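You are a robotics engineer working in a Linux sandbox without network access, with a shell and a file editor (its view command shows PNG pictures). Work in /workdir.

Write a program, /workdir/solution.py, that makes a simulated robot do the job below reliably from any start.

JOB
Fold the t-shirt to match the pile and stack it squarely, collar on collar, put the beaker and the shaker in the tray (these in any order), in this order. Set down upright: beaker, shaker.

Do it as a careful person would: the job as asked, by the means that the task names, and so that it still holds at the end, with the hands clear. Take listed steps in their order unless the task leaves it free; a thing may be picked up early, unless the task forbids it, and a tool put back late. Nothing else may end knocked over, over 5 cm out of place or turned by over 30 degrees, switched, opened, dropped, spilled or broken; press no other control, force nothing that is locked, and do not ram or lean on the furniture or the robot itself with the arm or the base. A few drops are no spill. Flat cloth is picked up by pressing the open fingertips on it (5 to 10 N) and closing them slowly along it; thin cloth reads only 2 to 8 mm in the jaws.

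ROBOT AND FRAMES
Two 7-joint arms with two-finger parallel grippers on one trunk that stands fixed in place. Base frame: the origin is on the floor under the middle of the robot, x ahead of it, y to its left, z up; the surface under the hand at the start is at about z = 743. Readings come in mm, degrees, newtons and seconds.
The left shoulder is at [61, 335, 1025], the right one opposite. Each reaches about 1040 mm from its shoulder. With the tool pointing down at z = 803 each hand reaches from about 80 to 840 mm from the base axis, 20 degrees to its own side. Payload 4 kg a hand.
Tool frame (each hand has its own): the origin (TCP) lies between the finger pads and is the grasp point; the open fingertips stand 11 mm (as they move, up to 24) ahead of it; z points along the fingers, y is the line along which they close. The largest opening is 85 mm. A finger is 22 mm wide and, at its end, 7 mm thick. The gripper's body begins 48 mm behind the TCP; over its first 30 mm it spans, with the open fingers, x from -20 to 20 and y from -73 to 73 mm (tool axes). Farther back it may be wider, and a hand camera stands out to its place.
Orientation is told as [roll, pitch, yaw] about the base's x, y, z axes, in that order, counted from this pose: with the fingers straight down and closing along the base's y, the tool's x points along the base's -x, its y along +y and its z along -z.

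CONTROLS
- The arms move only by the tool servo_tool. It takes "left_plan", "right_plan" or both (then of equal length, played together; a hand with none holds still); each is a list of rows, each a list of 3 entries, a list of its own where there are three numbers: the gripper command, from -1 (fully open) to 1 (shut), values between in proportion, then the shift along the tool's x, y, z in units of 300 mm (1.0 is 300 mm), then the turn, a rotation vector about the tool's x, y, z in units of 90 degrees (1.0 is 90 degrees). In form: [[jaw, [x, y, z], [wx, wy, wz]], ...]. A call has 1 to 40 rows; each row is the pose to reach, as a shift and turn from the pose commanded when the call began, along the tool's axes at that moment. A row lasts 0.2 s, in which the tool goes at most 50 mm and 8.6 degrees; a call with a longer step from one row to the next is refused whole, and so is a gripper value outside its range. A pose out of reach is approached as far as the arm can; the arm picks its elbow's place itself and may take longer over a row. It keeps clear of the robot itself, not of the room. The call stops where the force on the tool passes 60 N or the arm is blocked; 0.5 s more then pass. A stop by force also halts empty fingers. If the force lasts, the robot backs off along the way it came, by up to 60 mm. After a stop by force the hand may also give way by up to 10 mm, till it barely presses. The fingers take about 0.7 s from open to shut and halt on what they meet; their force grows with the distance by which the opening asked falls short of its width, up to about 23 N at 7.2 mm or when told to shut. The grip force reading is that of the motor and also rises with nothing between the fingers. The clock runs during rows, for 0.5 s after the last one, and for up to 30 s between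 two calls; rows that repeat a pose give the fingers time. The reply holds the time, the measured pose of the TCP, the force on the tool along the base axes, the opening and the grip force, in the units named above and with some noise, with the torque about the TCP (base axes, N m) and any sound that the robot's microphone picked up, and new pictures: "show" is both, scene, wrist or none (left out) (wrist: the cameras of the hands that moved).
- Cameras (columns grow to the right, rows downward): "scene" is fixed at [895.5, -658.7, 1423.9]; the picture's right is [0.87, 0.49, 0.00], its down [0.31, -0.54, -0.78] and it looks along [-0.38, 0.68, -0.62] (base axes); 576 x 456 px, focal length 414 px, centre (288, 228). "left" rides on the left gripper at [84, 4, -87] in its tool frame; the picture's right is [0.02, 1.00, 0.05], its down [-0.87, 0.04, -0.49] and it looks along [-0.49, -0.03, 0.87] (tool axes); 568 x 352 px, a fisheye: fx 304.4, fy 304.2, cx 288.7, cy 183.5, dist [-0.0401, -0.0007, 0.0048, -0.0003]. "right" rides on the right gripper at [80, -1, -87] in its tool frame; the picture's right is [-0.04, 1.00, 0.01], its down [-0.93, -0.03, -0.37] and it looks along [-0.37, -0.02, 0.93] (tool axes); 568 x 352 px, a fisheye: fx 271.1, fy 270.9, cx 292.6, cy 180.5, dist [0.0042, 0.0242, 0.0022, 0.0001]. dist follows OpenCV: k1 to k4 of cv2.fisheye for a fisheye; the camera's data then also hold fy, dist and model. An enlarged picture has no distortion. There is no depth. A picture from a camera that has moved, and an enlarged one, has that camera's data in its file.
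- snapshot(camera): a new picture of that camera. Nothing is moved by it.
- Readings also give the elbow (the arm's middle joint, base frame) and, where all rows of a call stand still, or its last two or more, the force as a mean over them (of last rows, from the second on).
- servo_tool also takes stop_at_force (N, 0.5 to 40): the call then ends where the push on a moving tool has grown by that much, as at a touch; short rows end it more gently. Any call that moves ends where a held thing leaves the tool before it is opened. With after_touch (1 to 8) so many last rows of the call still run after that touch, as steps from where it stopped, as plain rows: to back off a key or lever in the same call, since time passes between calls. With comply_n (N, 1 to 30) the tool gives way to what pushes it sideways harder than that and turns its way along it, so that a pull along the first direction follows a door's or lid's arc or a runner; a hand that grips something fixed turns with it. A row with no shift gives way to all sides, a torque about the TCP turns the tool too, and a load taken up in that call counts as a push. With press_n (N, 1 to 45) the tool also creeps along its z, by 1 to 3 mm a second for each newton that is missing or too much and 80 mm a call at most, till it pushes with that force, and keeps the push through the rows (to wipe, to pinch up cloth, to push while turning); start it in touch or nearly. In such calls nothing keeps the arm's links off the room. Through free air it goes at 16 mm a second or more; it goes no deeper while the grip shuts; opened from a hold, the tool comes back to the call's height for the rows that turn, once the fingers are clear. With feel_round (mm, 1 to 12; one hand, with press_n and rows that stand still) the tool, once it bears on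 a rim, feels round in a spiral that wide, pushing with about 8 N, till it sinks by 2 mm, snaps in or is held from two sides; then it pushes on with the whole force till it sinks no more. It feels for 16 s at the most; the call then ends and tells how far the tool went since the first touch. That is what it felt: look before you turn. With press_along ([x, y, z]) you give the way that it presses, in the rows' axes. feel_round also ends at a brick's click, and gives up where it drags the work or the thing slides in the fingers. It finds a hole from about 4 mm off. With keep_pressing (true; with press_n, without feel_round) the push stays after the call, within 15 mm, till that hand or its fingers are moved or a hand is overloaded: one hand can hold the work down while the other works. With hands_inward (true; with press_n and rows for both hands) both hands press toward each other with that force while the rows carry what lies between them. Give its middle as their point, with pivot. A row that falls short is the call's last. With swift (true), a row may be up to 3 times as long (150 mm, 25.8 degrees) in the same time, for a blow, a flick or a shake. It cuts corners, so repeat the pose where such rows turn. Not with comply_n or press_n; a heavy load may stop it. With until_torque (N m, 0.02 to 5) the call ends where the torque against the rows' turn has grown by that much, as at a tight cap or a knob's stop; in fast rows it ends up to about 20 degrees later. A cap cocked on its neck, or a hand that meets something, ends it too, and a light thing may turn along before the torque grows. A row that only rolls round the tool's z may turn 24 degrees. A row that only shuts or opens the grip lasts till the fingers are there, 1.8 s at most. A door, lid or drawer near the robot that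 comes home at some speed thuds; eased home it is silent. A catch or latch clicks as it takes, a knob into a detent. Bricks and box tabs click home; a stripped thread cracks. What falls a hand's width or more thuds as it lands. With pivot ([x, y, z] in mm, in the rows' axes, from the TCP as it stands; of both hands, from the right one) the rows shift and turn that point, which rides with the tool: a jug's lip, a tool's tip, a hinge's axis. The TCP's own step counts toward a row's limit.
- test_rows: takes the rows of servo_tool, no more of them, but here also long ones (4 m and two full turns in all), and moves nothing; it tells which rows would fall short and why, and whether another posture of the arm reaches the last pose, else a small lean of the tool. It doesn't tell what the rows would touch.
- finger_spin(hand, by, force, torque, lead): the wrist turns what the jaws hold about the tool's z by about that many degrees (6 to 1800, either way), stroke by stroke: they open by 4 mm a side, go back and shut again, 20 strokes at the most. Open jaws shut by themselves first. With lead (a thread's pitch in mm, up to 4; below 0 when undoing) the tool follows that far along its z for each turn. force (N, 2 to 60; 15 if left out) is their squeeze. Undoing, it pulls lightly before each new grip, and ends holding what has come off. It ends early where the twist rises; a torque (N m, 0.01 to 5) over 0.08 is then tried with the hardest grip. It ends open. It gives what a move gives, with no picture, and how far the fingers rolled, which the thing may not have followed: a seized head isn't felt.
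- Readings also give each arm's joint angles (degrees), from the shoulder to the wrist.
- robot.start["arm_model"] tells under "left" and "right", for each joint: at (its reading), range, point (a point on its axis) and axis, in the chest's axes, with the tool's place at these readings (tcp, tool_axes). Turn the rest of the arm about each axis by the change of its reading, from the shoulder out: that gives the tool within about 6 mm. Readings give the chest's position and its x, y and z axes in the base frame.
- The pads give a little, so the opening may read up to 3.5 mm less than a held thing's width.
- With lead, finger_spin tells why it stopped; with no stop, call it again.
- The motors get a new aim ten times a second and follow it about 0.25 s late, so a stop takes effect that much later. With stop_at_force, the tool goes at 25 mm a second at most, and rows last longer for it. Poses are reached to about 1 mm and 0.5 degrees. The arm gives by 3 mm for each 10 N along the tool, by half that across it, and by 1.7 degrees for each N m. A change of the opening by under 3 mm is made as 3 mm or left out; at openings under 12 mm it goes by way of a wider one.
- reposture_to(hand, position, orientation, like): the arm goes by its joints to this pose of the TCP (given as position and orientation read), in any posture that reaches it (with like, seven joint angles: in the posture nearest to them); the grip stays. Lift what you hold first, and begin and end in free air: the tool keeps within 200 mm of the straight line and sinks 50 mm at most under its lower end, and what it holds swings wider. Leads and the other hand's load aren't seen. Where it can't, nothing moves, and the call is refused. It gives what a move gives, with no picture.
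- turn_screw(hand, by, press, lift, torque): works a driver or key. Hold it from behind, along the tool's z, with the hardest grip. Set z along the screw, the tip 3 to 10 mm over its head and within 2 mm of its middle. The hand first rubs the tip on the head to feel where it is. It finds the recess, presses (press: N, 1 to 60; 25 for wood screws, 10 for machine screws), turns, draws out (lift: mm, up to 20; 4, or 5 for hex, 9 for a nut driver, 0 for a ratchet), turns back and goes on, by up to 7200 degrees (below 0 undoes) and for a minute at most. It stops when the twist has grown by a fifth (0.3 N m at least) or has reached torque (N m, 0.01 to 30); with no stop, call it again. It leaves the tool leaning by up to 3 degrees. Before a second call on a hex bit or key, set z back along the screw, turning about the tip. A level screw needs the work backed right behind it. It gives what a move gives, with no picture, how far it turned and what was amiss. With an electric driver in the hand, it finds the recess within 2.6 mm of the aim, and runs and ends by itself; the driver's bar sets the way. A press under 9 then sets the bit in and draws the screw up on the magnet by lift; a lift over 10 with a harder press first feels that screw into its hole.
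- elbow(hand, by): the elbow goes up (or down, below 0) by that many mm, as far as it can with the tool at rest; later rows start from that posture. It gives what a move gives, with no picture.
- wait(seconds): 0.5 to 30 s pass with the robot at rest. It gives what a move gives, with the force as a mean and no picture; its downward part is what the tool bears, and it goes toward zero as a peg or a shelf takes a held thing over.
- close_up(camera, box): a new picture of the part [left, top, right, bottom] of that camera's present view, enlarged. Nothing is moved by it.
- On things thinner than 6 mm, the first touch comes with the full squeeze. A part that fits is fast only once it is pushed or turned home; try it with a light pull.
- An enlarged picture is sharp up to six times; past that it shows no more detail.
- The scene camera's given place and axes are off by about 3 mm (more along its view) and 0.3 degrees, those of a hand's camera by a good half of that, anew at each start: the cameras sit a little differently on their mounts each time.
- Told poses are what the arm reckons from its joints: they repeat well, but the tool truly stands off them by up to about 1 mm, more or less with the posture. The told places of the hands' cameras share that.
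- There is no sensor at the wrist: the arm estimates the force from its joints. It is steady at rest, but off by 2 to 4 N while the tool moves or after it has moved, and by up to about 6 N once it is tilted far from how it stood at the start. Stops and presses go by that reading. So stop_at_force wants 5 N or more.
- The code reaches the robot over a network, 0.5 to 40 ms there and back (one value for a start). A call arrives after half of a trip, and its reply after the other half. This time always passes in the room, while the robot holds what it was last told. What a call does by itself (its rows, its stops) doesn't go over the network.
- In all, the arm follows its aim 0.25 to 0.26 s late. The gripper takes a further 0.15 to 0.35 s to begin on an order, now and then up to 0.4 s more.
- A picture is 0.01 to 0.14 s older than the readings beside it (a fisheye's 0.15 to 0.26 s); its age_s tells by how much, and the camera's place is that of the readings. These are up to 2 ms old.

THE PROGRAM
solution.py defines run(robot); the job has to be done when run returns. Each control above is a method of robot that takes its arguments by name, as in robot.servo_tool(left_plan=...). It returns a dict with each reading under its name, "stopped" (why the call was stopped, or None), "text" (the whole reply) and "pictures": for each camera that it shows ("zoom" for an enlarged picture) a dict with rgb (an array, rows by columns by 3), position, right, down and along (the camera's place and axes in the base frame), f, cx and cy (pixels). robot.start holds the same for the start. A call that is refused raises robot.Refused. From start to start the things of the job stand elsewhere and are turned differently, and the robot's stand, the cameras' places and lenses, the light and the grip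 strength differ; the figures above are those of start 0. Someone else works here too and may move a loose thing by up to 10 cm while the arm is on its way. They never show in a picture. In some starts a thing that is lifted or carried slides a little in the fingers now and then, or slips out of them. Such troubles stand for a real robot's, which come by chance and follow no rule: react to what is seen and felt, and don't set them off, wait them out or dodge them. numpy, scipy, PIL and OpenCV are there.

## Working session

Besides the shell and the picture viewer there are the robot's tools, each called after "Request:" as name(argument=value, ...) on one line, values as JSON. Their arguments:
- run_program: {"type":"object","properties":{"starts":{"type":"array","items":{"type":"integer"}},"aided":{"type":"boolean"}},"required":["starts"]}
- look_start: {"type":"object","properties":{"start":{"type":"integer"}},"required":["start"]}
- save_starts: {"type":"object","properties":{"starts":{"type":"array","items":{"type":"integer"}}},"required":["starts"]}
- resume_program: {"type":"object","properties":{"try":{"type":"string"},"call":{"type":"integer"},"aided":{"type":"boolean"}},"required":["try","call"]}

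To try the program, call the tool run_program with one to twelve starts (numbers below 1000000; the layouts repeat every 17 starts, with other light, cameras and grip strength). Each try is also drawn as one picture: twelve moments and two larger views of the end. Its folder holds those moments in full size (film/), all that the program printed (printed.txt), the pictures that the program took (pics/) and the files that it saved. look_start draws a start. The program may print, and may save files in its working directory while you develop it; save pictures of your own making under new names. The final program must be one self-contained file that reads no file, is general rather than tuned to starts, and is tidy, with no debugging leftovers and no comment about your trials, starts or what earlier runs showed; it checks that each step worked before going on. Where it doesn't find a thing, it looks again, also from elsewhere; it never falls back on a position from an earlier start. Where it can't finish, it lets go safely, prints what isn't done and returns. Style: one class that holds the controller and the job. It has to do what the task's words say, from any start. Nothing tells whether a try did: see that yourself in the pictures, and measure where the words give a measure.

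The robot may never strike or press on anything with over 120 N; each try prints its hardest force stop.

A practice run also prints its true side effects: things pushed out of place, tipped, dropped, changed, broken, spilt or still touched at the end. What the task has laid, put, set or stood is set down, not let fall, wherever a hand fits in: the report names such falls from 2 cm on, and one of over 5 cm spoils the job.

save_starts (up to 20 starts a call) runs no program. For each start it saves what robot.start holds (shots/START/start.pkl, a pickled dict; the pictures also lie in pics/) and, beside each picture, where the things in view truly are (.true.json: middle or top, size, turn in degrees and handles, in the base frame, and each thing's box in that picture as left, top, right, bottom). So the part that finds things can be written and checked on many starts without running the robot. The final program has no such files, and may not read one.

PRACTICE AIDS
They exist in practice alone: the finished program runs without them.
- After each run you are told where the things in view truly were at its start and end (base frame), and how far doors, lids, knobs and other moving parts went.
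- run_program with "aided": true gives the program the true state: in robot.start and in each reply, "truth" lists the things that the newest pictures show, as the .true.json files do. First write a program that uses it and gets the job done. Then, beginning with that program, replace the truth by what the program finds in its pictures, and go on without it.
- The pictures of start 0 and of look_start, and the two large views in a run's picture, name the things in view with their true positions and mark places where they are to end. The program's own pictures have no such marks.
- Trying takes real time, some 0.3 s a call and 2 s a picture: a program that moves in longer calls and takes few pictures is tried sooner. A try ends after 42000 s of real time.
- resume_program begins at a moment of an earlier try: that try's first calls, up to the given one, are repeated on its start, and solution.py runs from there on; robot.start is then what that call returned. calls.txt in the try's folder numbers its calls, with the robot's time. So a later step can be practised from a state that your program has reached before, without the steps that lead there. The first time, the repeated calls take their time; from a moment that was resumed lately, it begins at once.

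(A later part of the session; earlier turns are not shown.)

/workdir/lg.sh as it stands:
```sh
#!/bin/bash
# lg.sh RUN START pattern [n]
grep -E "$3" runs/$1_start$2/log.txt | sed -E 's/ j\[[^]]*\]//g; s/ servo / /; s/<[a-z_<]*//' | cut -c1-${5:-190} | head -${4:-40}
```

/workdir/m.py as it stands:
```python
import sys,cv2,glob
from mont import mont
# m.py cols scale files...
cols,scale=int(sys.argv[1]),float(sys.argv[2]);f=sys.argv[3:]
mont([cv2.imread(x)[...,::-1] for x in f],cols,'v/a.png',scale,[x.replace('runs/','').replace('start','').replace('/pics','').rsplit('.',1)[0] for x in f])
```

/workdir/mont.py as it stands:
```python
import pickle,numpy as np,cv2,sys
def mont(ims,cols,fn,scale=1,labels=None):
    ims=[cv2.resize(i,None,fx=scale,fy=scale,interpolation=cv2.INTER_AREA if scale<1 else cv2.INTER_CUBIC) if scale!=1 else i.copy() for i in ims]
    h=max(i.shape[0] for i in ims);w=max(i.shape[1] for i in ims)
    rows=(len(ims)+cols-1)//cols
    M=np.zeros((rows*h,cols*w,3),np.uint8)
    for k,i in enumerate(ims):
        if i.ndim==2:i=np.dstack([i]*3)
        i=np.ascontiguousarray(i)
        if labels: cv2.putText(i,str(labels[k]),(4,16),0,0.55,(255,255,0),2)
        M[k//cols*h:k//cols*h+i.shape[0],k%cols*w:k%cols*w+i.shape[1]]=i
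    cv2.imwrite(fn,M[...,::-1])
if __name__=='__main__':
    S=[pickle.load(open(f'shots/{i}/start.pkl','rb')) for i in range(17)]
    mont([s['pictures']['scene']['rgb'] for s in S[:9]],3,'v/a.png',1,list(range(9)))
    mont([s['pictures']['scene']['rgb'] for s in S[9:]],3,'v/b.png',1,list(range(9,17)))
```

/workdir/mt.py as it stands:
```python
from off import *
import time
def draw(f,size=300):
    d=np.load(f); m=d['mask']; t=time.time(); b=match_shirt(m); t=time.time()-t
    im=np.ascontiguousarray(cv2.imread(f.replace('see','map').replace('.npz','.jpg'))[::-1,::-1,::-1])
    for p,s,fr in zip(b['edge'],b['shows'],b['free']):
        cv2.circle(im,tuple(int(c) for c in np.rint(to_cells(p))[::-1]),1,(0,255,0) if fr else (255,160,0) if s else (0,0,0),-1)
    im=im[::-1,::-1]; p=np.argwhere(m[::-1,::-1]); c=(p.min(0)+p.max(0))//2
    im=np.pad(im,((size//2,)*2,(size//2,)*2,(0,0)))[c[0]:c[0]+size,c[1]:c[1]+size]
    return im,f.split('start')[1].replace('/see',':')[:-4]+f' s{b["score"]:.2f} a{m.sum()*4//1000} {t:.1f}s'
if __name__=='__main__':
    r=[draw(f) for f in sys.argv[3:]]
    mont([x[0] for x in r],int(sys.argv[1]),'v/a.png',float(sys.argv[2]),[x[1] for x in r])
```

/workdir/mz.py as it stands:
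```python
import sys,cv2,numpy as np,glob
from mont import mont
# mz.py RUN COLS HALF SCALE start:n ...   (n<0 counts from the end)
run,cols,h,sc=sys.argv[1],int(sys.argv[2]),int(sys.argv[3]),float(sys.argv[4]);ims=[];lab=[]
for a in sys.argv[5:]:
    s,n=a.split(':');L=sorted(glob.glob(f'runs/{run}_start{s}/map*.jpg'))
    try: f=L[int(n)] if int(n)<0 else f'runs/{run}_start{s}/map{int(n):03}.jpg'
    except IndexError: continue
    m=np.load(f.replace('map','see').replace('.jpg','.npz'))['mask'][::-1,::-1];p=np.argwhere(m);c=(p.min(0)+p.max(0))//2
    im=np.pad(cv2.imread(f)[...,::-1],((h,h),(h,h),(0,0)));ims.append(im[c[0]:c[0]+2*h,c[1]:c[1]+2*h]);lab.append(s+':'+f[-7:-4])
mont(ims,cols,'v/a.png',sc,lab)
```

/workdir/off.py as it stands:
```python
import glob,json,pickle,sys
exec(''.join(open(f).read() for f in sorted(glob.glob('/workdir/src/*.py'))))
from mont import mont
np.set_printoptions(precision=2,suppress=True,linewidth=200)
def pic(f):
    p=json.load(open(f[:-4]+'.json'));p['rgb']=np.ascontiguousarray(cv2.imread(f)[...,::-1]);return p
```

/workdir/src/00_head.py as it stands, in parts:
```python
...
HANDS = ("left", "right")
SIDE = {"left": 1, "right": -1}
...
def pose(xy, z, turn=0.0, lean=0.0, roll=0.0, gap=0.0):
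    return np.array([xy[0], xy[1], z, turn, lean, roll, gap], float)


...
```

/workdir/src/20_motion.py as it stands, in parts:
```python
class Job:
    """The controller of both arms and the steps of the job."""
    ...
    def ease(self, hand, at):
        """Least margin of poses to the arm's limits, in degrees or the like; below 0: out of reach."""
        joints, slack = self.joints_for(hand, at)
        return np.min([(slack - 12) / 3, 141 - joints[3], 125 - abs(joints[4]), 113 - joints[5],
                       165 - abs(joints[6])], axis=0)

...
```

```bash
cd /workdir && ./lg.sh 014 5 '.' 200 170 | grep -v shirt | tail -62
```

```text
#118 snaps look w236
#119 travel w238 t142.9 R[756,-182] h171.9 [0,25,0] g84.9 F[ 1.6 -2.5 -0.5]
#120 wait rest w239 t143.9 L[668,449] h519.8 [0,30,0] g85.1 F[-0.6  0.   0.2] R[756,-182] h171.5 [0,25,0] g84.9 F[ 1.5 -2.4 -0.5]
#121 close look w240
CUP shaker None 0
#122 travel w240 t145.0 R[661,-209] h170.3 [0,25,0] g84.9 F[-0.2 -1.2 -0.3]
#123 wait rest w241 t146.0 L[668,449] h519.9 [0,30,0] g85.1 F[-0.5  0.1  1.5] R[661,-208] h169.5 [0,25,0] g84.9 F[ 0.3 -2.2  0. ]
#124 close look w242
CUP shaker None 0
#125 travel w244 t148.1 R[661,-535] h168.2 [0,25,0] g84.9 F[-0.8 -3.7  0.1]
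#126 wait rest w245 t149.1 L[668,450] h519.9 [0,30,0] g85.1 F[0.4 0.8 1.3] R[661,-535] h168.7 [0,25,0] g84.9 F[-0.6 -3.4  0.1]
#127 close look w245
CUP shaker None 0
TROUBLE the shaker was not found standing
#128 travel w247 t151.5 L[522,328] h518.1 [0,30,0] g85.1 F[-1.4  0.6 -0.7] R[516,-334] h520.4 [0,30,0] g84.9 F[ 0.1 -1.1  2.6]
#129 repos reposture w251 t155.8 R[515,-333] h520.7 [0,30,0] g84.9 F[-0.1 -1.8  0.9]
#130 travel w251 t156.5 L[519,330] h519.9 [0,30,0] g85.1 F[-0.7  0.8  0.2] R[516,-331] h519.6 [0,30,0] g84.9 F[ 0.5 -2.1  1.5]
#131 wait rest w252 t157.5 L[519,330] h519.7 [0,30,0] g85.1 F[-0.6  0.9  0.1] R[516,-331] h519.6 [0,30,0] g84.9 F[ 0.5 -2.   1.6]
#132 snaps look w253
#133 snaps look w254
#134 travel w256 t159.8 L[667,210] h520.1 [0,30,0] g85.1 F[-0.2 -1.   1. ] R[665,-450] h520.6 [0,30,0] g84.9 F[ 2.2 -2.9 -0.4]
#135 wait rest w257 t160.8 L[667,210] h519.9 [0,30,0] g85.1 F[-0.3 -1.   1.2] R[665,-450] h520.6 [0,30,0] g84.9 F[ 2.  -2.9 -0.3]
#136 snaps look w257
#137 snaps look w259
#138 travel w260 t162.3 L[667,452] h519.9 [0,30,0] g85.1 F[-0.1  0.3  0.5] R[666,-209] h519.9 [0,30,0] g84.9 F[ 1.2 -2.7  1.6]
#139 wait rest w261 t163.3 L[667,450] h519.9 [0,30,0] g85.1 F[-1.7  1.8  0.1] R[666,-211] h521.2 [0,30,0] g84.9 F[ 2.5 -2.1  0.7]
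#140 snaps look w261
#141 snaps look w262
#142 travel w264 t165.9 R[757,-185] h171.9 [-1,25,0] g84.9 F[-0.2 -1.3 -0.6]
#143 wait rest w265 t166.9 L[667,450] h519.6 [0,30,0] g85.1 F[-1.4 -0.3  0.3] R[757,-185] h171.9 [-1,25,0] g84.9 F[-0.1 -1.3 -0.5]
#144 close look w266
CUP shaker None 0
#145 travel w267 t168.7 R[661,-209] h168.9 [0,25,0] g84.9 F[ 1.3 -0.7  3. ]
#146 wait rest w269 t169.8 L[667,450] h519.6 [0,30,0] g85.1 F[-0.3  1.4  0.5] R[661,-209] h168.9 [0,25,0] g84.9 F[ 1.3 -0.6  3. ]
#147 close look w269
CUP shaker None 0
#148 travel w271 t171.1 R[661,-538] h170.7 [0,25,0] g84.9 F[ 0.4 -1.   0.5]
#149 wait rest w271 t172.1 L[667,450] h519.6 [0,30,0] g85.1 F[-0.5 -0.1 -0.3] R[661,-539] h170.5 [0,25,0] g84.9 F[ 0.6 -1.8  0.1]
#150 close look w272
CUP shaker None 0
TROUBLE the shaker was not found standing
#151 travel w274 t174.3 L[519,328] h519.6 [0,30,0] g85.1 F[ 0.6  0.4 -0.4] R[517,-329] h518.5 [0,30,0] g84.9 F[ 1.  -0.6  1. ]
#152 repos reposture w277 t178.8 R[517,-329] h518.7 [0,30,0] g84.9 F[ 0.2 -1.6 -0.4]
#153 travel w279 t180.2 L[520,328] h519.7 [0,30,0] g85.1 F[-0.3  1.1 -0.7] R[516,-330] h519.6 [0,30,0] g84.9 F[ 0.7 -0.4 -1.1]
#154 wait rest w279 t181.2 L[520,328] h519.7 [0,30,0] g85.1 F[-0.4  1.1 -0.8] R[516,-330] h519.7 [0,30,0] g84.9 F[ 0.7 -0.4 -1.1]
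#155 snaps look w280
#156 snaps look w281
#157 travel w283 t183.6 L[668,209] h521.1 [0,30,0] g85.1 F[-1.2  0.   0.7] R[664,-451] h521.8 [0,30,0] g84.9 F[ 0.7 -1.7  0. ]
#158 wait rest w284 t184.6 L[668,209] h521.1 [0,30,0] g85.1 F[-1.2  0.   0.6] R[665,-451] h521.8 [0,30,0] g84.9 F[ 0.7 -1.8  0.1]
#159 snaps look w284
#160 snaps look w285
#161 travel w287 t186.7 L[669,447] h518.4 [0,30,0] g85.1 F[-1.4  0.6  0.1] R[665,-210] h520.3 [0,30,0] g84.9 F[ 0.5 -1.6  1.1]
#162 wait rest w288 t187.7 L[669,447] h518.3 [0,30,0] g85.1 F[-1.4  0.5  0.1] R[665,-211] h520.1 [0,30,0] g84.9 F[ 0.5 -1.7  1.1]
#163 snaps look w289
#164 snaps look w290
Traceback (most recent call last):
  File "solution.py", line 1365, in run
    try: job.main()
         ~~~~~~~~^^
  File "solution.py", line 1406, in main
    s.clear_the_table()
    ~~~~~~~~~~~~~~~~~^^
```

```bash
cd /workdir && ./lg.sh 014 5 'cup|CUP|TROUB|THERE' 32 190; echo; ./lg.sh 014 9 'cup|CUP|TROUB|THERE' 200 170 | tail -12; python m.py 4 0.75 runs/014_start5/film/$(ls runs/014_start5/film | head -1) runs/014_start5/film/$(ls runs/014_start5/film | tail -1) runs/014_start7/film/$(ls runs/014_start7/film | tail -1) runs/014_start9/film/$(ls runs/014_start9/film | tail -1); ls runs/014_start5/film
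```

```text
#24 travel w47 t42.9 R[529,293] h174.0 [53,25,0] g85.1 F[-1.   0.6  1.8]
#25 wait rest w47 t43.9 L[520,329] h519.7 [0,30,0] g85.1 F[-0.3 -0.4 -0.5] R[529,293] h173.8 [53,25,0] g85.1 F[-1.   0.7  1.7]
#26 close look w49
CUP shaker ('[4,-2]', '-3') 0
#27 travel w50 t45.3 R[714,238] h92.8 [41,30,0] g85.1 F[ 1.9 -1.6 -3. ]
#28 wait rest w51 t46.3 L[520,329] h519.7 [0,30,0] g85.1 F[-0.4  0.9 -1.5] R[712,240] h95.5 [41,30,0] g85.1 F[ 1.2 -2.4  3.7]
#29 close look w51
THERE True
#30 take_cup w79 t50.0 R[709,244] h34.6 [41,30,0] g85.1 F[ 2.  -1.8  2.3]
#31 take_cup w125 t53.9 R[712,240] h33.9 [41,30,0] g47.1 F[ 0.6 -1.2  1.9]
#32 set_gap w126 t54.6 R[712,240] h33.9 [41,30,0] g47.1 F[ 0.5 -1.2  1.9]
#33 carry_cup w133 t55.5 R[712,240] h46.9 [41,30,0] g46.7 F[ 1.8 -2.2  0.4]
#34 carry_cup w142 t62.5 R[793,-384] h78.7 [-14,30,0] g0.0 F[ 1.6 -2.3  1.4] STOP stopped in row 32 (right hand): the held thing left the tool; the commanded pose is now the measured one
#35 carry_cup w145 t65.3 R[793,-381] h78.1 [-14,30,0] g69.2 F[ 0.4 -2.6  2.3]
#36 wait rest w145 t66.3 L[520,329] h519.8 [0,30,0] g85.1 F[-1.1  0.7  0.9] R[793,-381] h78.0 [-14,30,0] g69.2 F[ 0.5 -2.7  2.1]
#37 carry_cup w146 t67.7 R[793,-380] h149.3 [-14,30,0] g69.2 F[ 1.9 -1.3  0.8]
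TROUBLE the shaker did not get to its place
#51 travel w160 t78.2 R[756,-183] h173.4 [0,25,0] g84.9 F[-0.4 -1.9  2.5]
#52 wait rest w161 t79.2 L[671,449] h519.7 [0,30,0] g85.1 F[-0.1  0.1  0.8] R[755,-184] h170.4 [0,25,0] g84.9 F[-0.7 -1.7  2.2]
#53 close look w162
CUP shaker None 0
#54 travel w163 t80.9 R[660,-208] h167.4 [0,25,0] g84.9 F[ 1.1 -2.3  0.5]
#55 wait rest w164 t81.9 L[671,449] h519.6 [0,30,0] g85.1 F[-1.  -0.4 -0.8] R[660,-208] h167.4 [0,25,0] g84.9 F[ 1.1 -2.3  0.5]
#56 close look w165
CUP shaker None 0
#57 travel w166 t83.3 R[661,-539] h169.5 [0,25,0] g84.9 F[ 1.7 -2.4  1.2]
#58 wait rest w167 t84.3 L[671,449] h519.4 [0,30,0] g85.1 F[0.2 0.7 0.5] R[661,-539] h169.7 [0,25,0] g84.9 F[ 0.7 -3.6  0.7]
#59 close look w168
CUP shaker None 0
TROUBLE the shaker was not found standing
#73 travel w183 t96.5 R[758,-186] h173.1 [0,25,0] g84.9 F[ 1.7 -2.1  2.4]
#74 wait rest w184 t97.5 L[669,449] h520.1 [0,30,0] g85.1 F[-0.2  1.5  0.3] R[757,-186] h170.7 [-1,25,0] g84.9 F[-0.1 -1.7  0.8]

#237 take_cup w3745 t490.7 R[796,-640] h35.6 [-23,15,0] g85.3 F[0.4 2.  1.2]
#238 take_cup w3747 t493.1 R[795,-640] h29.7 [-23,15,0] g50.0 F[0.3 1.9 0.7]
#239 set_gap w3748 t493.8 R[795,-640] h29.7 [-23,15,0] g50.0 F[0.2 1.9 0.8]
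#240 carry_cup w3749 t494.7 R[794,-640] h49.1 [-23,15,0] g50.0 F[ 0.1 -0.9 -1.4]
#241 carry_cup w3751 t496.7 R[790,-543] h70.1 [-47,15,0] g0.0 F[ 0.2  1.1 -0.2] STOP stopped in row 5 (right hand): the held thing left the tool; the commanded pose is no
#242 carry_cup w3753 t498.8 R[791,-544] h71.6 [-47,16,0] g72.0 F[-0.7  1.1 -0.1]
#243 wait rest w3754 t499.8 L[326,342] h520.3 [0,30,0] g85.3 F[-0.1 -0.2 -0.4] R[791,-544] h71.6 [-47,16,0] g72.0 F[-0.6  1.1 -0.2]
#244 carry_cup w3755 t501.1 R[790,-544] h150.3 [-47,16,0] g72.0 F[ 1.7  0.4 -1.3]
    self.bring_cup(name, max(ends, key=lambda end: distance(end, other)))
  File "solution.py", line 943, in bring_cup
    self.carry_cup("right", name, goal)
  File "solution.py", line 926, in carry_cup
00_0s.png
01_20s.png
02_32s.png
03_50s.png
04_62s.png
05_79s.png
06_91s.png
07_108s.png
08_120s.png
09_143s.png
10_160s.png
11_188s.png
```

View /workdir/v/a.png

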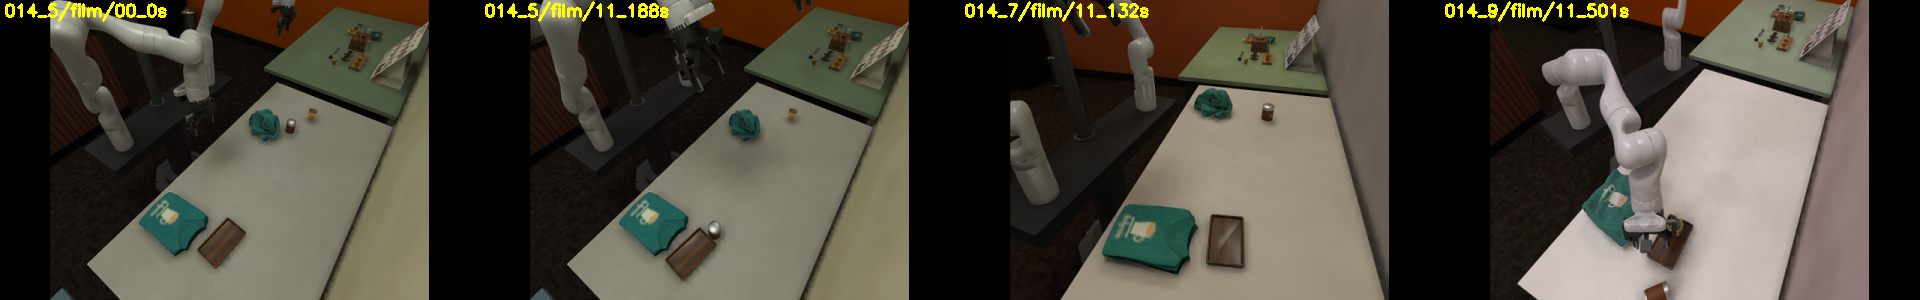

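```bash
cd /workdir && grep -E '^#' runs/014_start3/log.txt | sed -E 's/ j\[[^]]*\]//g; s/ F\[[^]]*\]//g; s/ servo / /; s/<[a-z_<]*//' | sed -n '74,160p' | grep -v 'close look' | cut -c1-130
```

```text
#74 travel w133 t127.3 R[397,-330] h520.1 [0,30,0] g85.0
#75 repos reposture w136 t130.3 L[464,82] h169.5 [-38,0,0] g85.0
#76 travel w154 t131.7 L[464,82] h60.2 [-38,0,0] g29.7
#77 pinch w184 t132.8 L[464,82] h8.4 [-38,0,0] g29.7
#78 pinch w421 t139.7 L[466,83] h4.2 [-37,0,0] g5.6
#79 follow w589 t147.2 L[521,485] h17.6 [-18,0,0] g3.1
#80 travel w636 t149.6 R[428,62] h402.2 [-1,25,0] g85.0
#81 wait rest w656 t150.6 L[521,485] h17.9 [-18,0,0] g3.1 R[428,62] h401.9 [-1,25,0] g85.0
#83 repos reposture w808 t158.2 R[534,91] h171.9 [-10,0,0] g85.0
#84 travel w844 t160.4 R[536,92] h57.5 [-10,0,0] g30.1
#85 pinch w863 t161.5 R[534,93] h8.3 [-10,0,0] g30.1
#86 pinch w924 t164.3 R[535,95] h4.6 [-10,0,1] g2.4
#87 open_out w980 t167.5 L[616,191] h419.5 [-1,35,0] g3.1 R[610,-176] h416.2 [-1,34,-1] g2.4
#88 open_out w994 t168.3 L[616,202] h420.4 [-1,35,0] g3.1 R[607,-186] h419.8 [-1,35,0] g2.4
#89 open_out w1008 t169.1 L[616,212] h420.6 [-2,35,0] g3.1 R[607,-197] h420.0 [-1,35,0] g2.4
#90 open_out w1021 t169.8 L[616,222] h419.5 [-1,35,0] g3.1 R[607,-207] h419.9 [-1,35,0] g2.4
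#91 open_out w1034 t170.6 L[617,232] h420.5 [-1,35,0] g3.1 R[607,-216] h420.7 [-1,35,0] g2.4
#92 open_out w1049 t171.3 L[617,239] h419.0 [-1,35,0] g3.1 R[606,-226] h418.9 [-1,35,0] g2.4
#93 open_out w1159 t175.8 L[418,244] h10.4 [-1,0,0] g3.1 R[408,-219] h9.9 [-1,0,0] g2.4
#94 set_gap w1205 t177.6 L[417,246] h9.4 [-1,0,0] g45.1 R[408,-220] h8.9 [-1,0,0] g44.8
#95 let_go w1232 t178.9 L[418,291] h66.8 [-1,0,0] g45.1 R[407,-266] h66.4 [-1,0,0] g44.8
#96 travel w1233 t180.5 L[460,162] h399.9 [-1,25,0] g85.0 R[453,-132] h399.8 [-2,25,0] g85.0
#97 wait rest w1234 t181.5 L[461,163] h399.3 [-1,25,0] g85.0 R[453,-132] h399.8 [-2,25,0] g85.0
#100 repos reposture w1243 t188.4 L[674,163] h169.9 [-90,0,0] g85.0
#101 repos reposture w1248 t193.7 R[628,-100] h170.1 [70,0,0] g85.0
#102 travel w1249 t195.1 L[674,163] h59.9 [-90,0,0] g25.5 R[628,-100] h59.8 [70,0,0] g25.9
#103 pinch w1259 t196.2 L[674,162] h8.1 [-90,0,0] g25.9 R[629,-100] h8.3 [70,0,0] g25.9
#104 pinch w1393 t201.6 L[674,162] h2.1 [-90,0,0] g2.4 R[629,-99] h3.1 [70,0,0] g3.1
#105 follow w1517 t208.4 L[782,120] h6.5 [-70,15,0] g2.4 R[775,-142] h4.5 [70,7,0] g3.1
#106 set_gap w1538 t209.8 L[782,120] h7.0 [-70,15,0] g44.4 R[775,-142] h4.8 [70,7,0] g45.1
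#107 let_go w1554 t211.0 L[790,137] h63.7 [-70,15,0] g44.4 R[768,-165] h60.8 [70,7,0] g45.1
#108 travel w1557 t214.4 L[495,149] h400.5 [-1,25,0] g85.0 R[487,-146] h400.1 [-1,25,0] g85.0
#109 wait rest w1558 t215.5 L[495,149] h400.4 [-1,25,0] g85.0 R[487,-146] h400.2 [-1,25,0] g85.0
#112 repos reposture w1564 t219.9 L[762,133] h169.0 [-3,7,0] g85.0
#113 travel w1565 t221.5 L[780,128] h63.1 [-3,8,0] g25.5 R[513,183] h65.1 [7,30,0] g26.2
#114 pinch w1571 t222.7 L[780,129] h8.9 [-3,8,0] g25.5 R[511,184] h13.4 [8,30,0] g26.2
#115 pinch w1708 t230.0 L[783,127] h2.5 [-2,8,0] g3.1 R[518,186] h8.7 [7,30,0] g3.8
#116 follow w1756 t232.9 L[774,55] h11.1 [-3,15,0] g2.8 R[502,24] h11.1 [7,7,0] g3.5
#117 set_gap w1786 t234.8 L[775,56] h10.3 [-3,15,0] g44.8 R[503,24] h11.3 [7,7,0] g45.5
#118 let_go w1808 t236.1 L[772,11] h67.5 [-3,15,0] g44.8 R[500,-21] h68.1 [7,7,0] g45.5
#119 travel w1820 t239.1 L[497,152] h398.7 [-1,25,0] g85.0 R[489,-141] h399.1 [-1,25,0] g84.7
#120 wait rest w1821 t240.1 L[498,152] h398.8 [-1,25,0] g85.0 R[489,-141] h399.1 [-1,25,0] g84.7
#123 repos reposture w1827 t244.9 R[723,-162] h169.7 [-4,0,0] g84.7
#124 travel w1829 t247.2 L[497,-174] h66.2 [-14,23,0] g25.9 R[755,-154] h61.4 [-4,0,0] g26.2
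#125 pinch w1847 t249.1 L[496,-177] h10.6 [-14,23,0] g25.9 R[755,-154] h8.2 [-4,0,0] g26.2
#126 pinch w2001 t256.3 L[502,-178] h7.0 [-14,23,0] g3.8 R[757,-152] h2.9 [-4,1,0] g3.8
#127 follow w2082 t260.0 L[507,-32] h9.8 [-14,0,0] g3.8 R[757,-93] h7.3 [-4,7,0] g2.4
#128 set_gap w2109 t261.4 L[506,-30] h7.2 [-14,0,0] g44.8 R[757,-93] h7.4 [-4,7,0] g45.1
#129 let_go w2128 t262.7 L[509,15] h64.5 [-14,0,0] g44.8 R[755,-49] h63.2 [-4,7,0] g45.1
#130 travel w2133 t265.2 L[498,118] h401.6 [-1,25,0] g85.0 R[492,-178] h400.5 [-1,25,0] g85.0
#131 wait rest w2134 t266.3 L[498,118] h400.4 [-1,25,0] g85.0 R[492,-178] h400.8 [-1,25,0] g85.0
#134 repos reposture w2140 t272.0 L[395,81] h169.3 [-72,15,0] g85.0
#135 repos reposture w2145 t278.0 R[388,-65] h169.8 [77,22,0] g85.0
#136 travel w2146 t279.5 L[395,81] h63.8 [-73,15,0] g34.3 R[389,-65] h64.8 [78,23,0] g33.9
#137 pinch w2151 t280.6 L[395,81] h10.3 [-73,15,0] g34.3 R[388,-64] h12.5 [78,23,0] g33.9
#138 pinch w2200 t283.8 L[397,78] h5.0 [-73,15,0] g3.1 R[391,-61] h7.2 [78,22,0] g1.8
#139 follow w2276 t287.6 L[817,61] h18.9 [-63,22,0] g3.1 R[810,-86] h17.8 [67,22,0] g1.8
#140 set_gap w2309 t289.2 L[816,62] h18.4 [-63,22,0] g45.1 R[810,-86] h18.5 [67,22,0] g44.4
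#141 let_go w2335 t290.3 L[815,78] h75.5 [-63,22,0] g45.5 R[814,-105] h74.6 [67,22,0] g44.4
#142 travel w2346 t293.9 L[410,328] h518.6 [0,30,0] g84.7
#143 travel w2349 t297.2 R[407,-462] h301.2 [-2,25,0] g85.0
#144 wait rest w2350 t298.3 L[410,328] h518.7 [0,30,0] g84.7 R[407,-462] h301.2 [-2,25,0] g85.0
#146 travel w2354 t301.6 R[682,1] h299.3 [-1,25,0] g85.0
#147 wait rest w2354 t302.6 L[410,328] h518.7 [0,30,0] g84.7 R[682,1] h299.0 [-1,25,0] g85.0
#149 repos reposture w2360 t308.1 R[617,-68] h169.8 [-81,0,0] g85.0
#150 travel w2363 t311.2 L[647,77] h64.7 [-92,15,0] g40.9 R[617,-67] h60.1 [-82,0,0] g40.2
#151 pinch w2399 t313.1 L[646,75] h9.9 [-91,15,0] g40.9 R[617,-67] h8.4 [-81,0,0] g40.9
#152 pinch w2649 t320.2 L[647,73] h7.1 [-92,15,0] g7.3 R[619,-66] h8.1 [-82,0,0] g8.0
#153 follow w2814 t326.6 L[343,-397] h48.2 [-82,15,0] g6.6 R[342,-544] h49.5 [-72,0,0] g7.3
#154 set_gap w2869 t328.8 L[343,-397] h49.9 [-82,15,0] g44.4 R[342,-544] h50.5 [-72,1,1] g44.8
#155 let_go w2890 t329.9 L[342,-396] h102.9 [-81,15,0] g44.8 R[342,-544] h104.1 [-72,0,0] g44.8
#156 travel w2892 t333.2 L[406,327] h521.1 [0,30,-1] g85.0
#157 travel w2894 t335.4 R[409,-462] h299.1 [-1,25,0] g85.0
#158 wait rest w2895 t336.4 L[408,327] h522.2 [0,30,0] g85.0 R[409,-462] h299.0 [-1,25,0] g85.0
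#160 travel w2897 t337.6 R[636,-428] h260.6 [-2,25,0] g85.0
```

```bash
cd /workdir && R=runs/014_start; python mt.py 5 1.25 ${R}9/see097.npz ${R}11/see170.npz ${R}4/see121.npz ${R}4/see146.npz ${R}6/see184.npz ${R}6/see209.npz ${R}11/see131.npz ${R}11/see147.npz ${R}2/see123.npz ${R}2/see145.npz ${R}1/see101.npz ${R}6/see172.npz ${R}8/see135.npz ${R}8/see184.npz ${R}8/see232.npz
```

```text
(no output)
```

View /workdir/v/a.png

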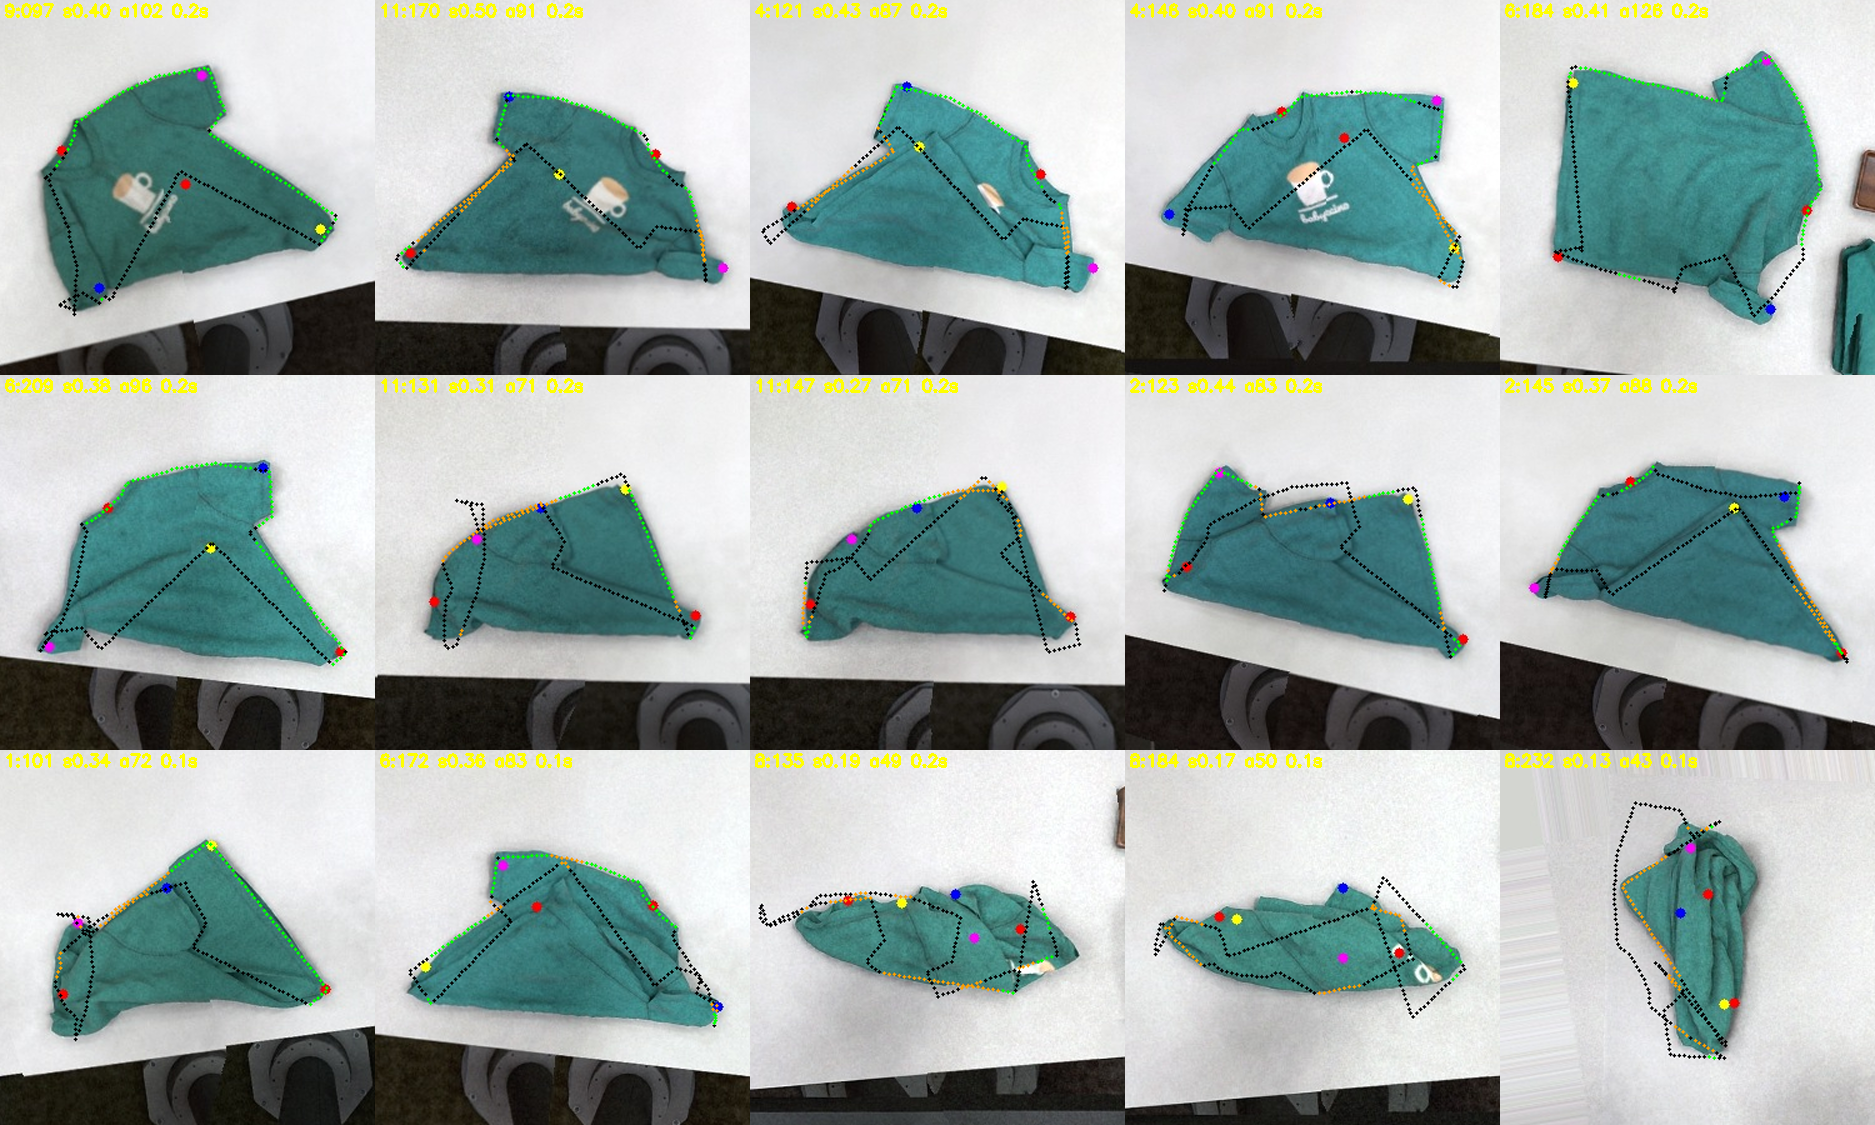

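```bash
cd /workdir && cat > pz.py <<'E'
import sys,cv2,glob,pickle,numpy as np
from mont import mont
# pz.py RUN COLS SCALE start:call ... : the robot's own pictures by call number
run,cols,sc=sys.argv[1],int(sys.argv[2]),float(sys.argv[3]);ims=[];lab=[]
for a in sys.argv[4:]:
    s,n=a.split(':');d=f'runs/{run}_start{s}'
    M=pickle.load(open(d+'/meta.pkl','rb'));P=[p for p in sorted(glob.glob(d+'/pics/*.png')) if '/000_' not in p]
    k=[i for i,m in enumerate(M) if m['n']==int(n)][0]
    ims.append(cv2.imread(P[k])[...,::-1]);lab.append(a)
mont(ims,cols,'v/a.png',sc,lab)
E
ls runs/014_start3/pics | head -8; python pz.py 014 4 0.8 1:174 3:148 9:195 11:256 1:186 3:159 9:207 11:268
```

```text
000_left.json
000_left.png
000_right.json
000_right.png
000_scene.json
000_scene.png
007_left.json
007_left.png
```

View /workdir/v/a.png

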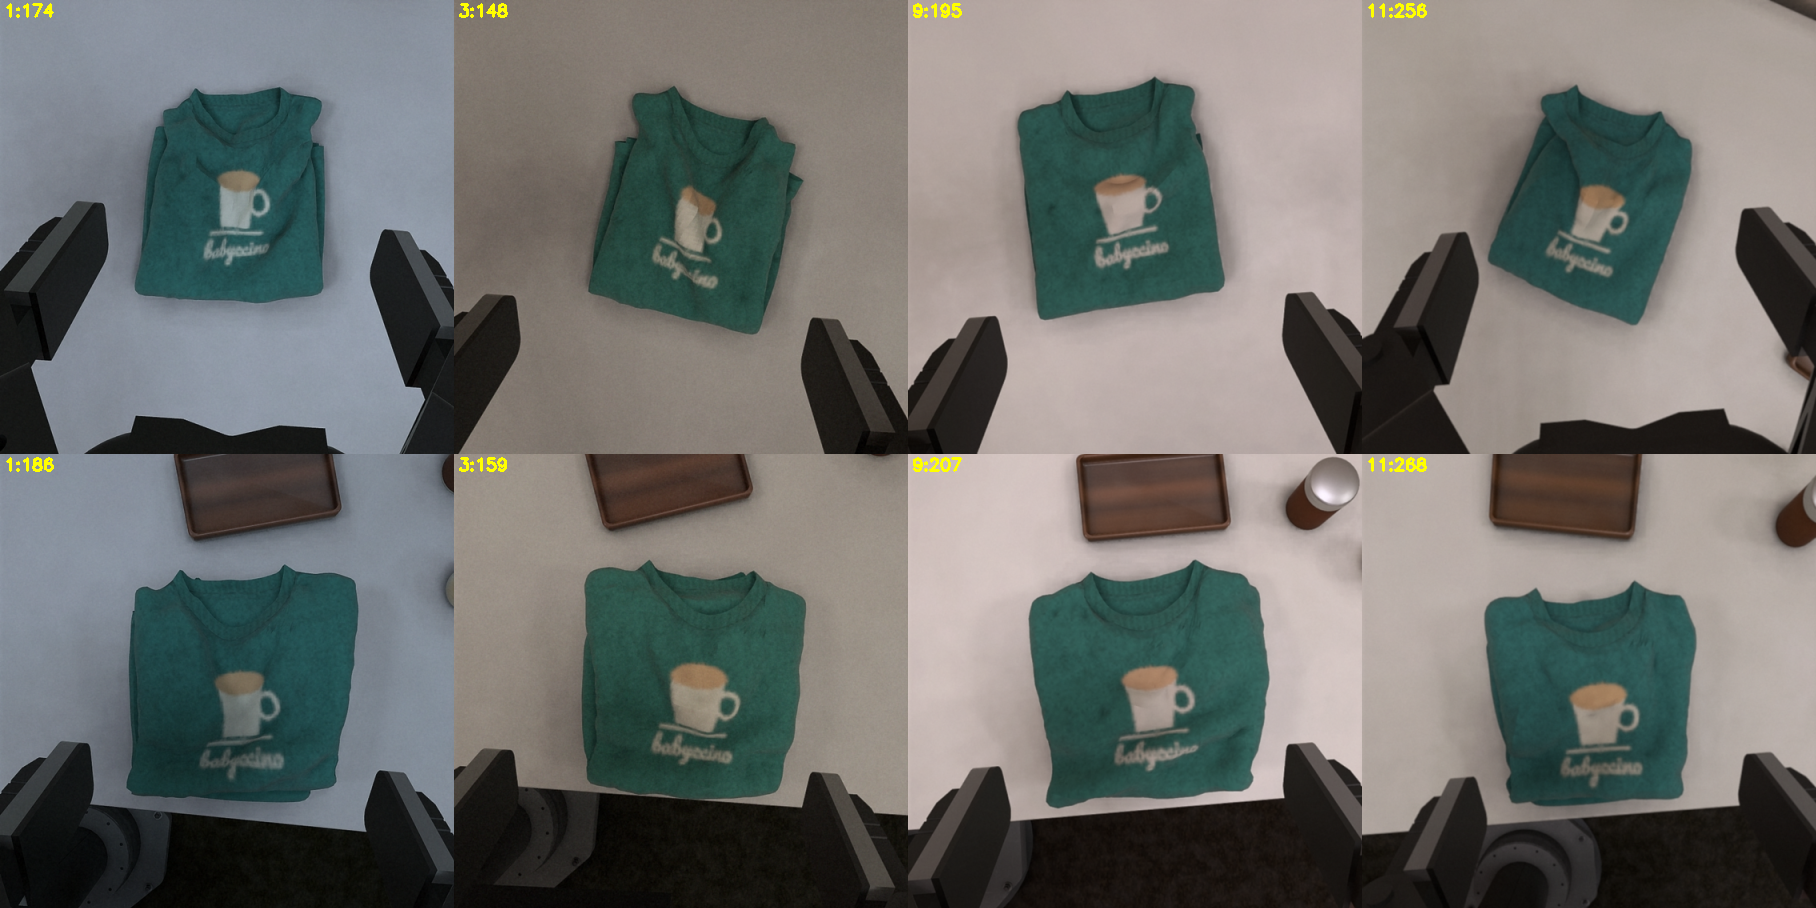

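```bash
cd /workdir && ./lg.sh 014 12 'grab_heap|follow|TROUB|set_gap|Trouble' 14 230; ./lg.sh 014 8 'grab_heap|follow|TROUB|set_gap' 7 230; python - <<'E'
from off import *
class R: start=pickle.load(open('shots/3/start.pkl','rb'))
j=Job(R)
print(R.start['arm_model']['left']['range'])
for h in HANDS:
  for xy in [(350,80),(500,80),(650,80),(800,80),(900,80)]:
    xy=(xy[0],xy[1]*SIDE[h])
    for lean in (-25,0,20,40):
        print(h,xy,f'{lean:3}',''.join('#' if j.ease(h,pose(xy,750,t,lean))>1 else '.' for t in range(-180,181,10)))
  break
E
python mz.py 014 6 130 1.15 1:136 1:147 1:159 3:111 3:122 3:133 9:146 9:157 9:169 11:218 11:230 11:241 4:195 4:207 4:218 6:114 6:126 6:137
```

```text
#33 set_gap w57 t58.5 R[574,271] h20.3 [59,15,0] g52.4 F[ 0.4  1.3 -1.5]
#62 set_gap w108 t108.4 L[653,458] h25.4 [12,0,0] g45.5 F[ 1.3 -0.8  0.2]
#86 set_gap w146 t147.8 R[616,116] h26.5 [38,0,0] g45.5 F[ 2.3  0.3 -3.3]
#105 travel w180 t178.4 L[476,450] h123.8 [11,0,0] g60.1 F[0.9 1.4 1.5]
#106 grab_heap w202 t180.0 L[475,450] h55.3 [11,0,0] g60.1 F[1.2 0.4 1.5]
#107 set_gap w283 t182.7 L[475,450] h55.8 [11,0,0] g7.3 F[1.4 0.5 1. ]
#108 follow w401 t186.6 L[531,136] h477.2 [12,15,0] g7.3 F[ 0.5  2.6 -1.4]
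#109 follow w432 t187.7 L[532,135] h478.0 [12,15,0] g7.3 F[ 0.8  2.5 -1.5]
#110 follow w452 t188.4 L[532,133] h477.7 [12,15,0] g7.3 F[ 1.2  2.7 -1.2]
#111 follow w473 t189.1 L[532,133] h478.6 [12,16,0] g7.3 F[ 1.   2.  -1.2]
#112 set_gap w499 t190.4 L[532,133] h478.7 [12,16,0] g45.1 F[ 1.   2.  -0.6]
#113 let_go w511 t191.3 L[532,134] h480.3 [12,16,-1] g45.1 F[ 0.4  1.1 -0.4]
TROUBLE the cloth slipped or caught
#114 set_gap w512 t193.4 L[532,134] h480.3 [12,16,-1] g85.1 F[ 0.4  1.2 -0.4] R[503,-307] h517.9 [0,30,0] g85.1 F[ 1.8  1.9 -0.7]
#32 set_gap w63 t58.3 R[557,296] h29.8 [32,15,0] g52.8 F[ 1.4 -0.6  3.3]
#55 set_gap w105 t97.9 L[565,474] h16.3 [16,0,0] g58.5 F[0.3 0.2 1.7]
#73 set_gap w142 t135.2 R[459,-128] h15.6 [27,0,0] g58.5 F[ 0.   0.5 -0.7]
#92 travel w176 t168.6 L[377,295] h124.0 [-5,0,0] g60.5 F[-1.6  0.5  0.8]
#93 grab_heap w188 t169.9 L[379,294] h79.5 [-5,0,0] g60.5 F[ 0.2 -1.3  1.2]
#94 set_gap w250 t172.4 L[379,295] h79.8 [-5,0,0] g4.5 F[ 0.8 -1.8  0.7]
#95 follow w324 t175.2 L[408,60] h422.3 [-5,3,0] g4.5 F[-2.7  0.7 -0.5]
[[-175.0, 175.0], [-126.0, 126.0], [-175.0, 175.0], [2.0, 145.0], [-175.0, 175.0], [-117.0, 117.0], [-175.0, 175.0]]
left (350, 80) -25 #############################.......#
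left (350, 80)   0 ###############################...###
left (350, 80)  20 ##############################.....##
left (350, 80)  40 #######..#.........#.########.......#
left (500, 80) -25 #################################.###
left (500, 80)   0 ################################...##
left (500, 80)  20 ###############################.....#
left (500, 80)  40 ###############################.....#
left (650, 80) -25 ##########............############.##
left (650, 80)   0 #################################...#
left (650, 80)  20 ...##########################........
left (650, 80)  40 ......#####################..........
left (800, 80) -25 #####........................#####.##
left (800, 80)   0 .....................................
left (800, 80)  20 ...........###########...............
left (800, 80)  40 ..........#############..............
left (900, 80) -25 .....................................
left (900, 80)   0 .....................................
left (900, 80)  20 .....................................
left (900, 80)  40 .............########................
```

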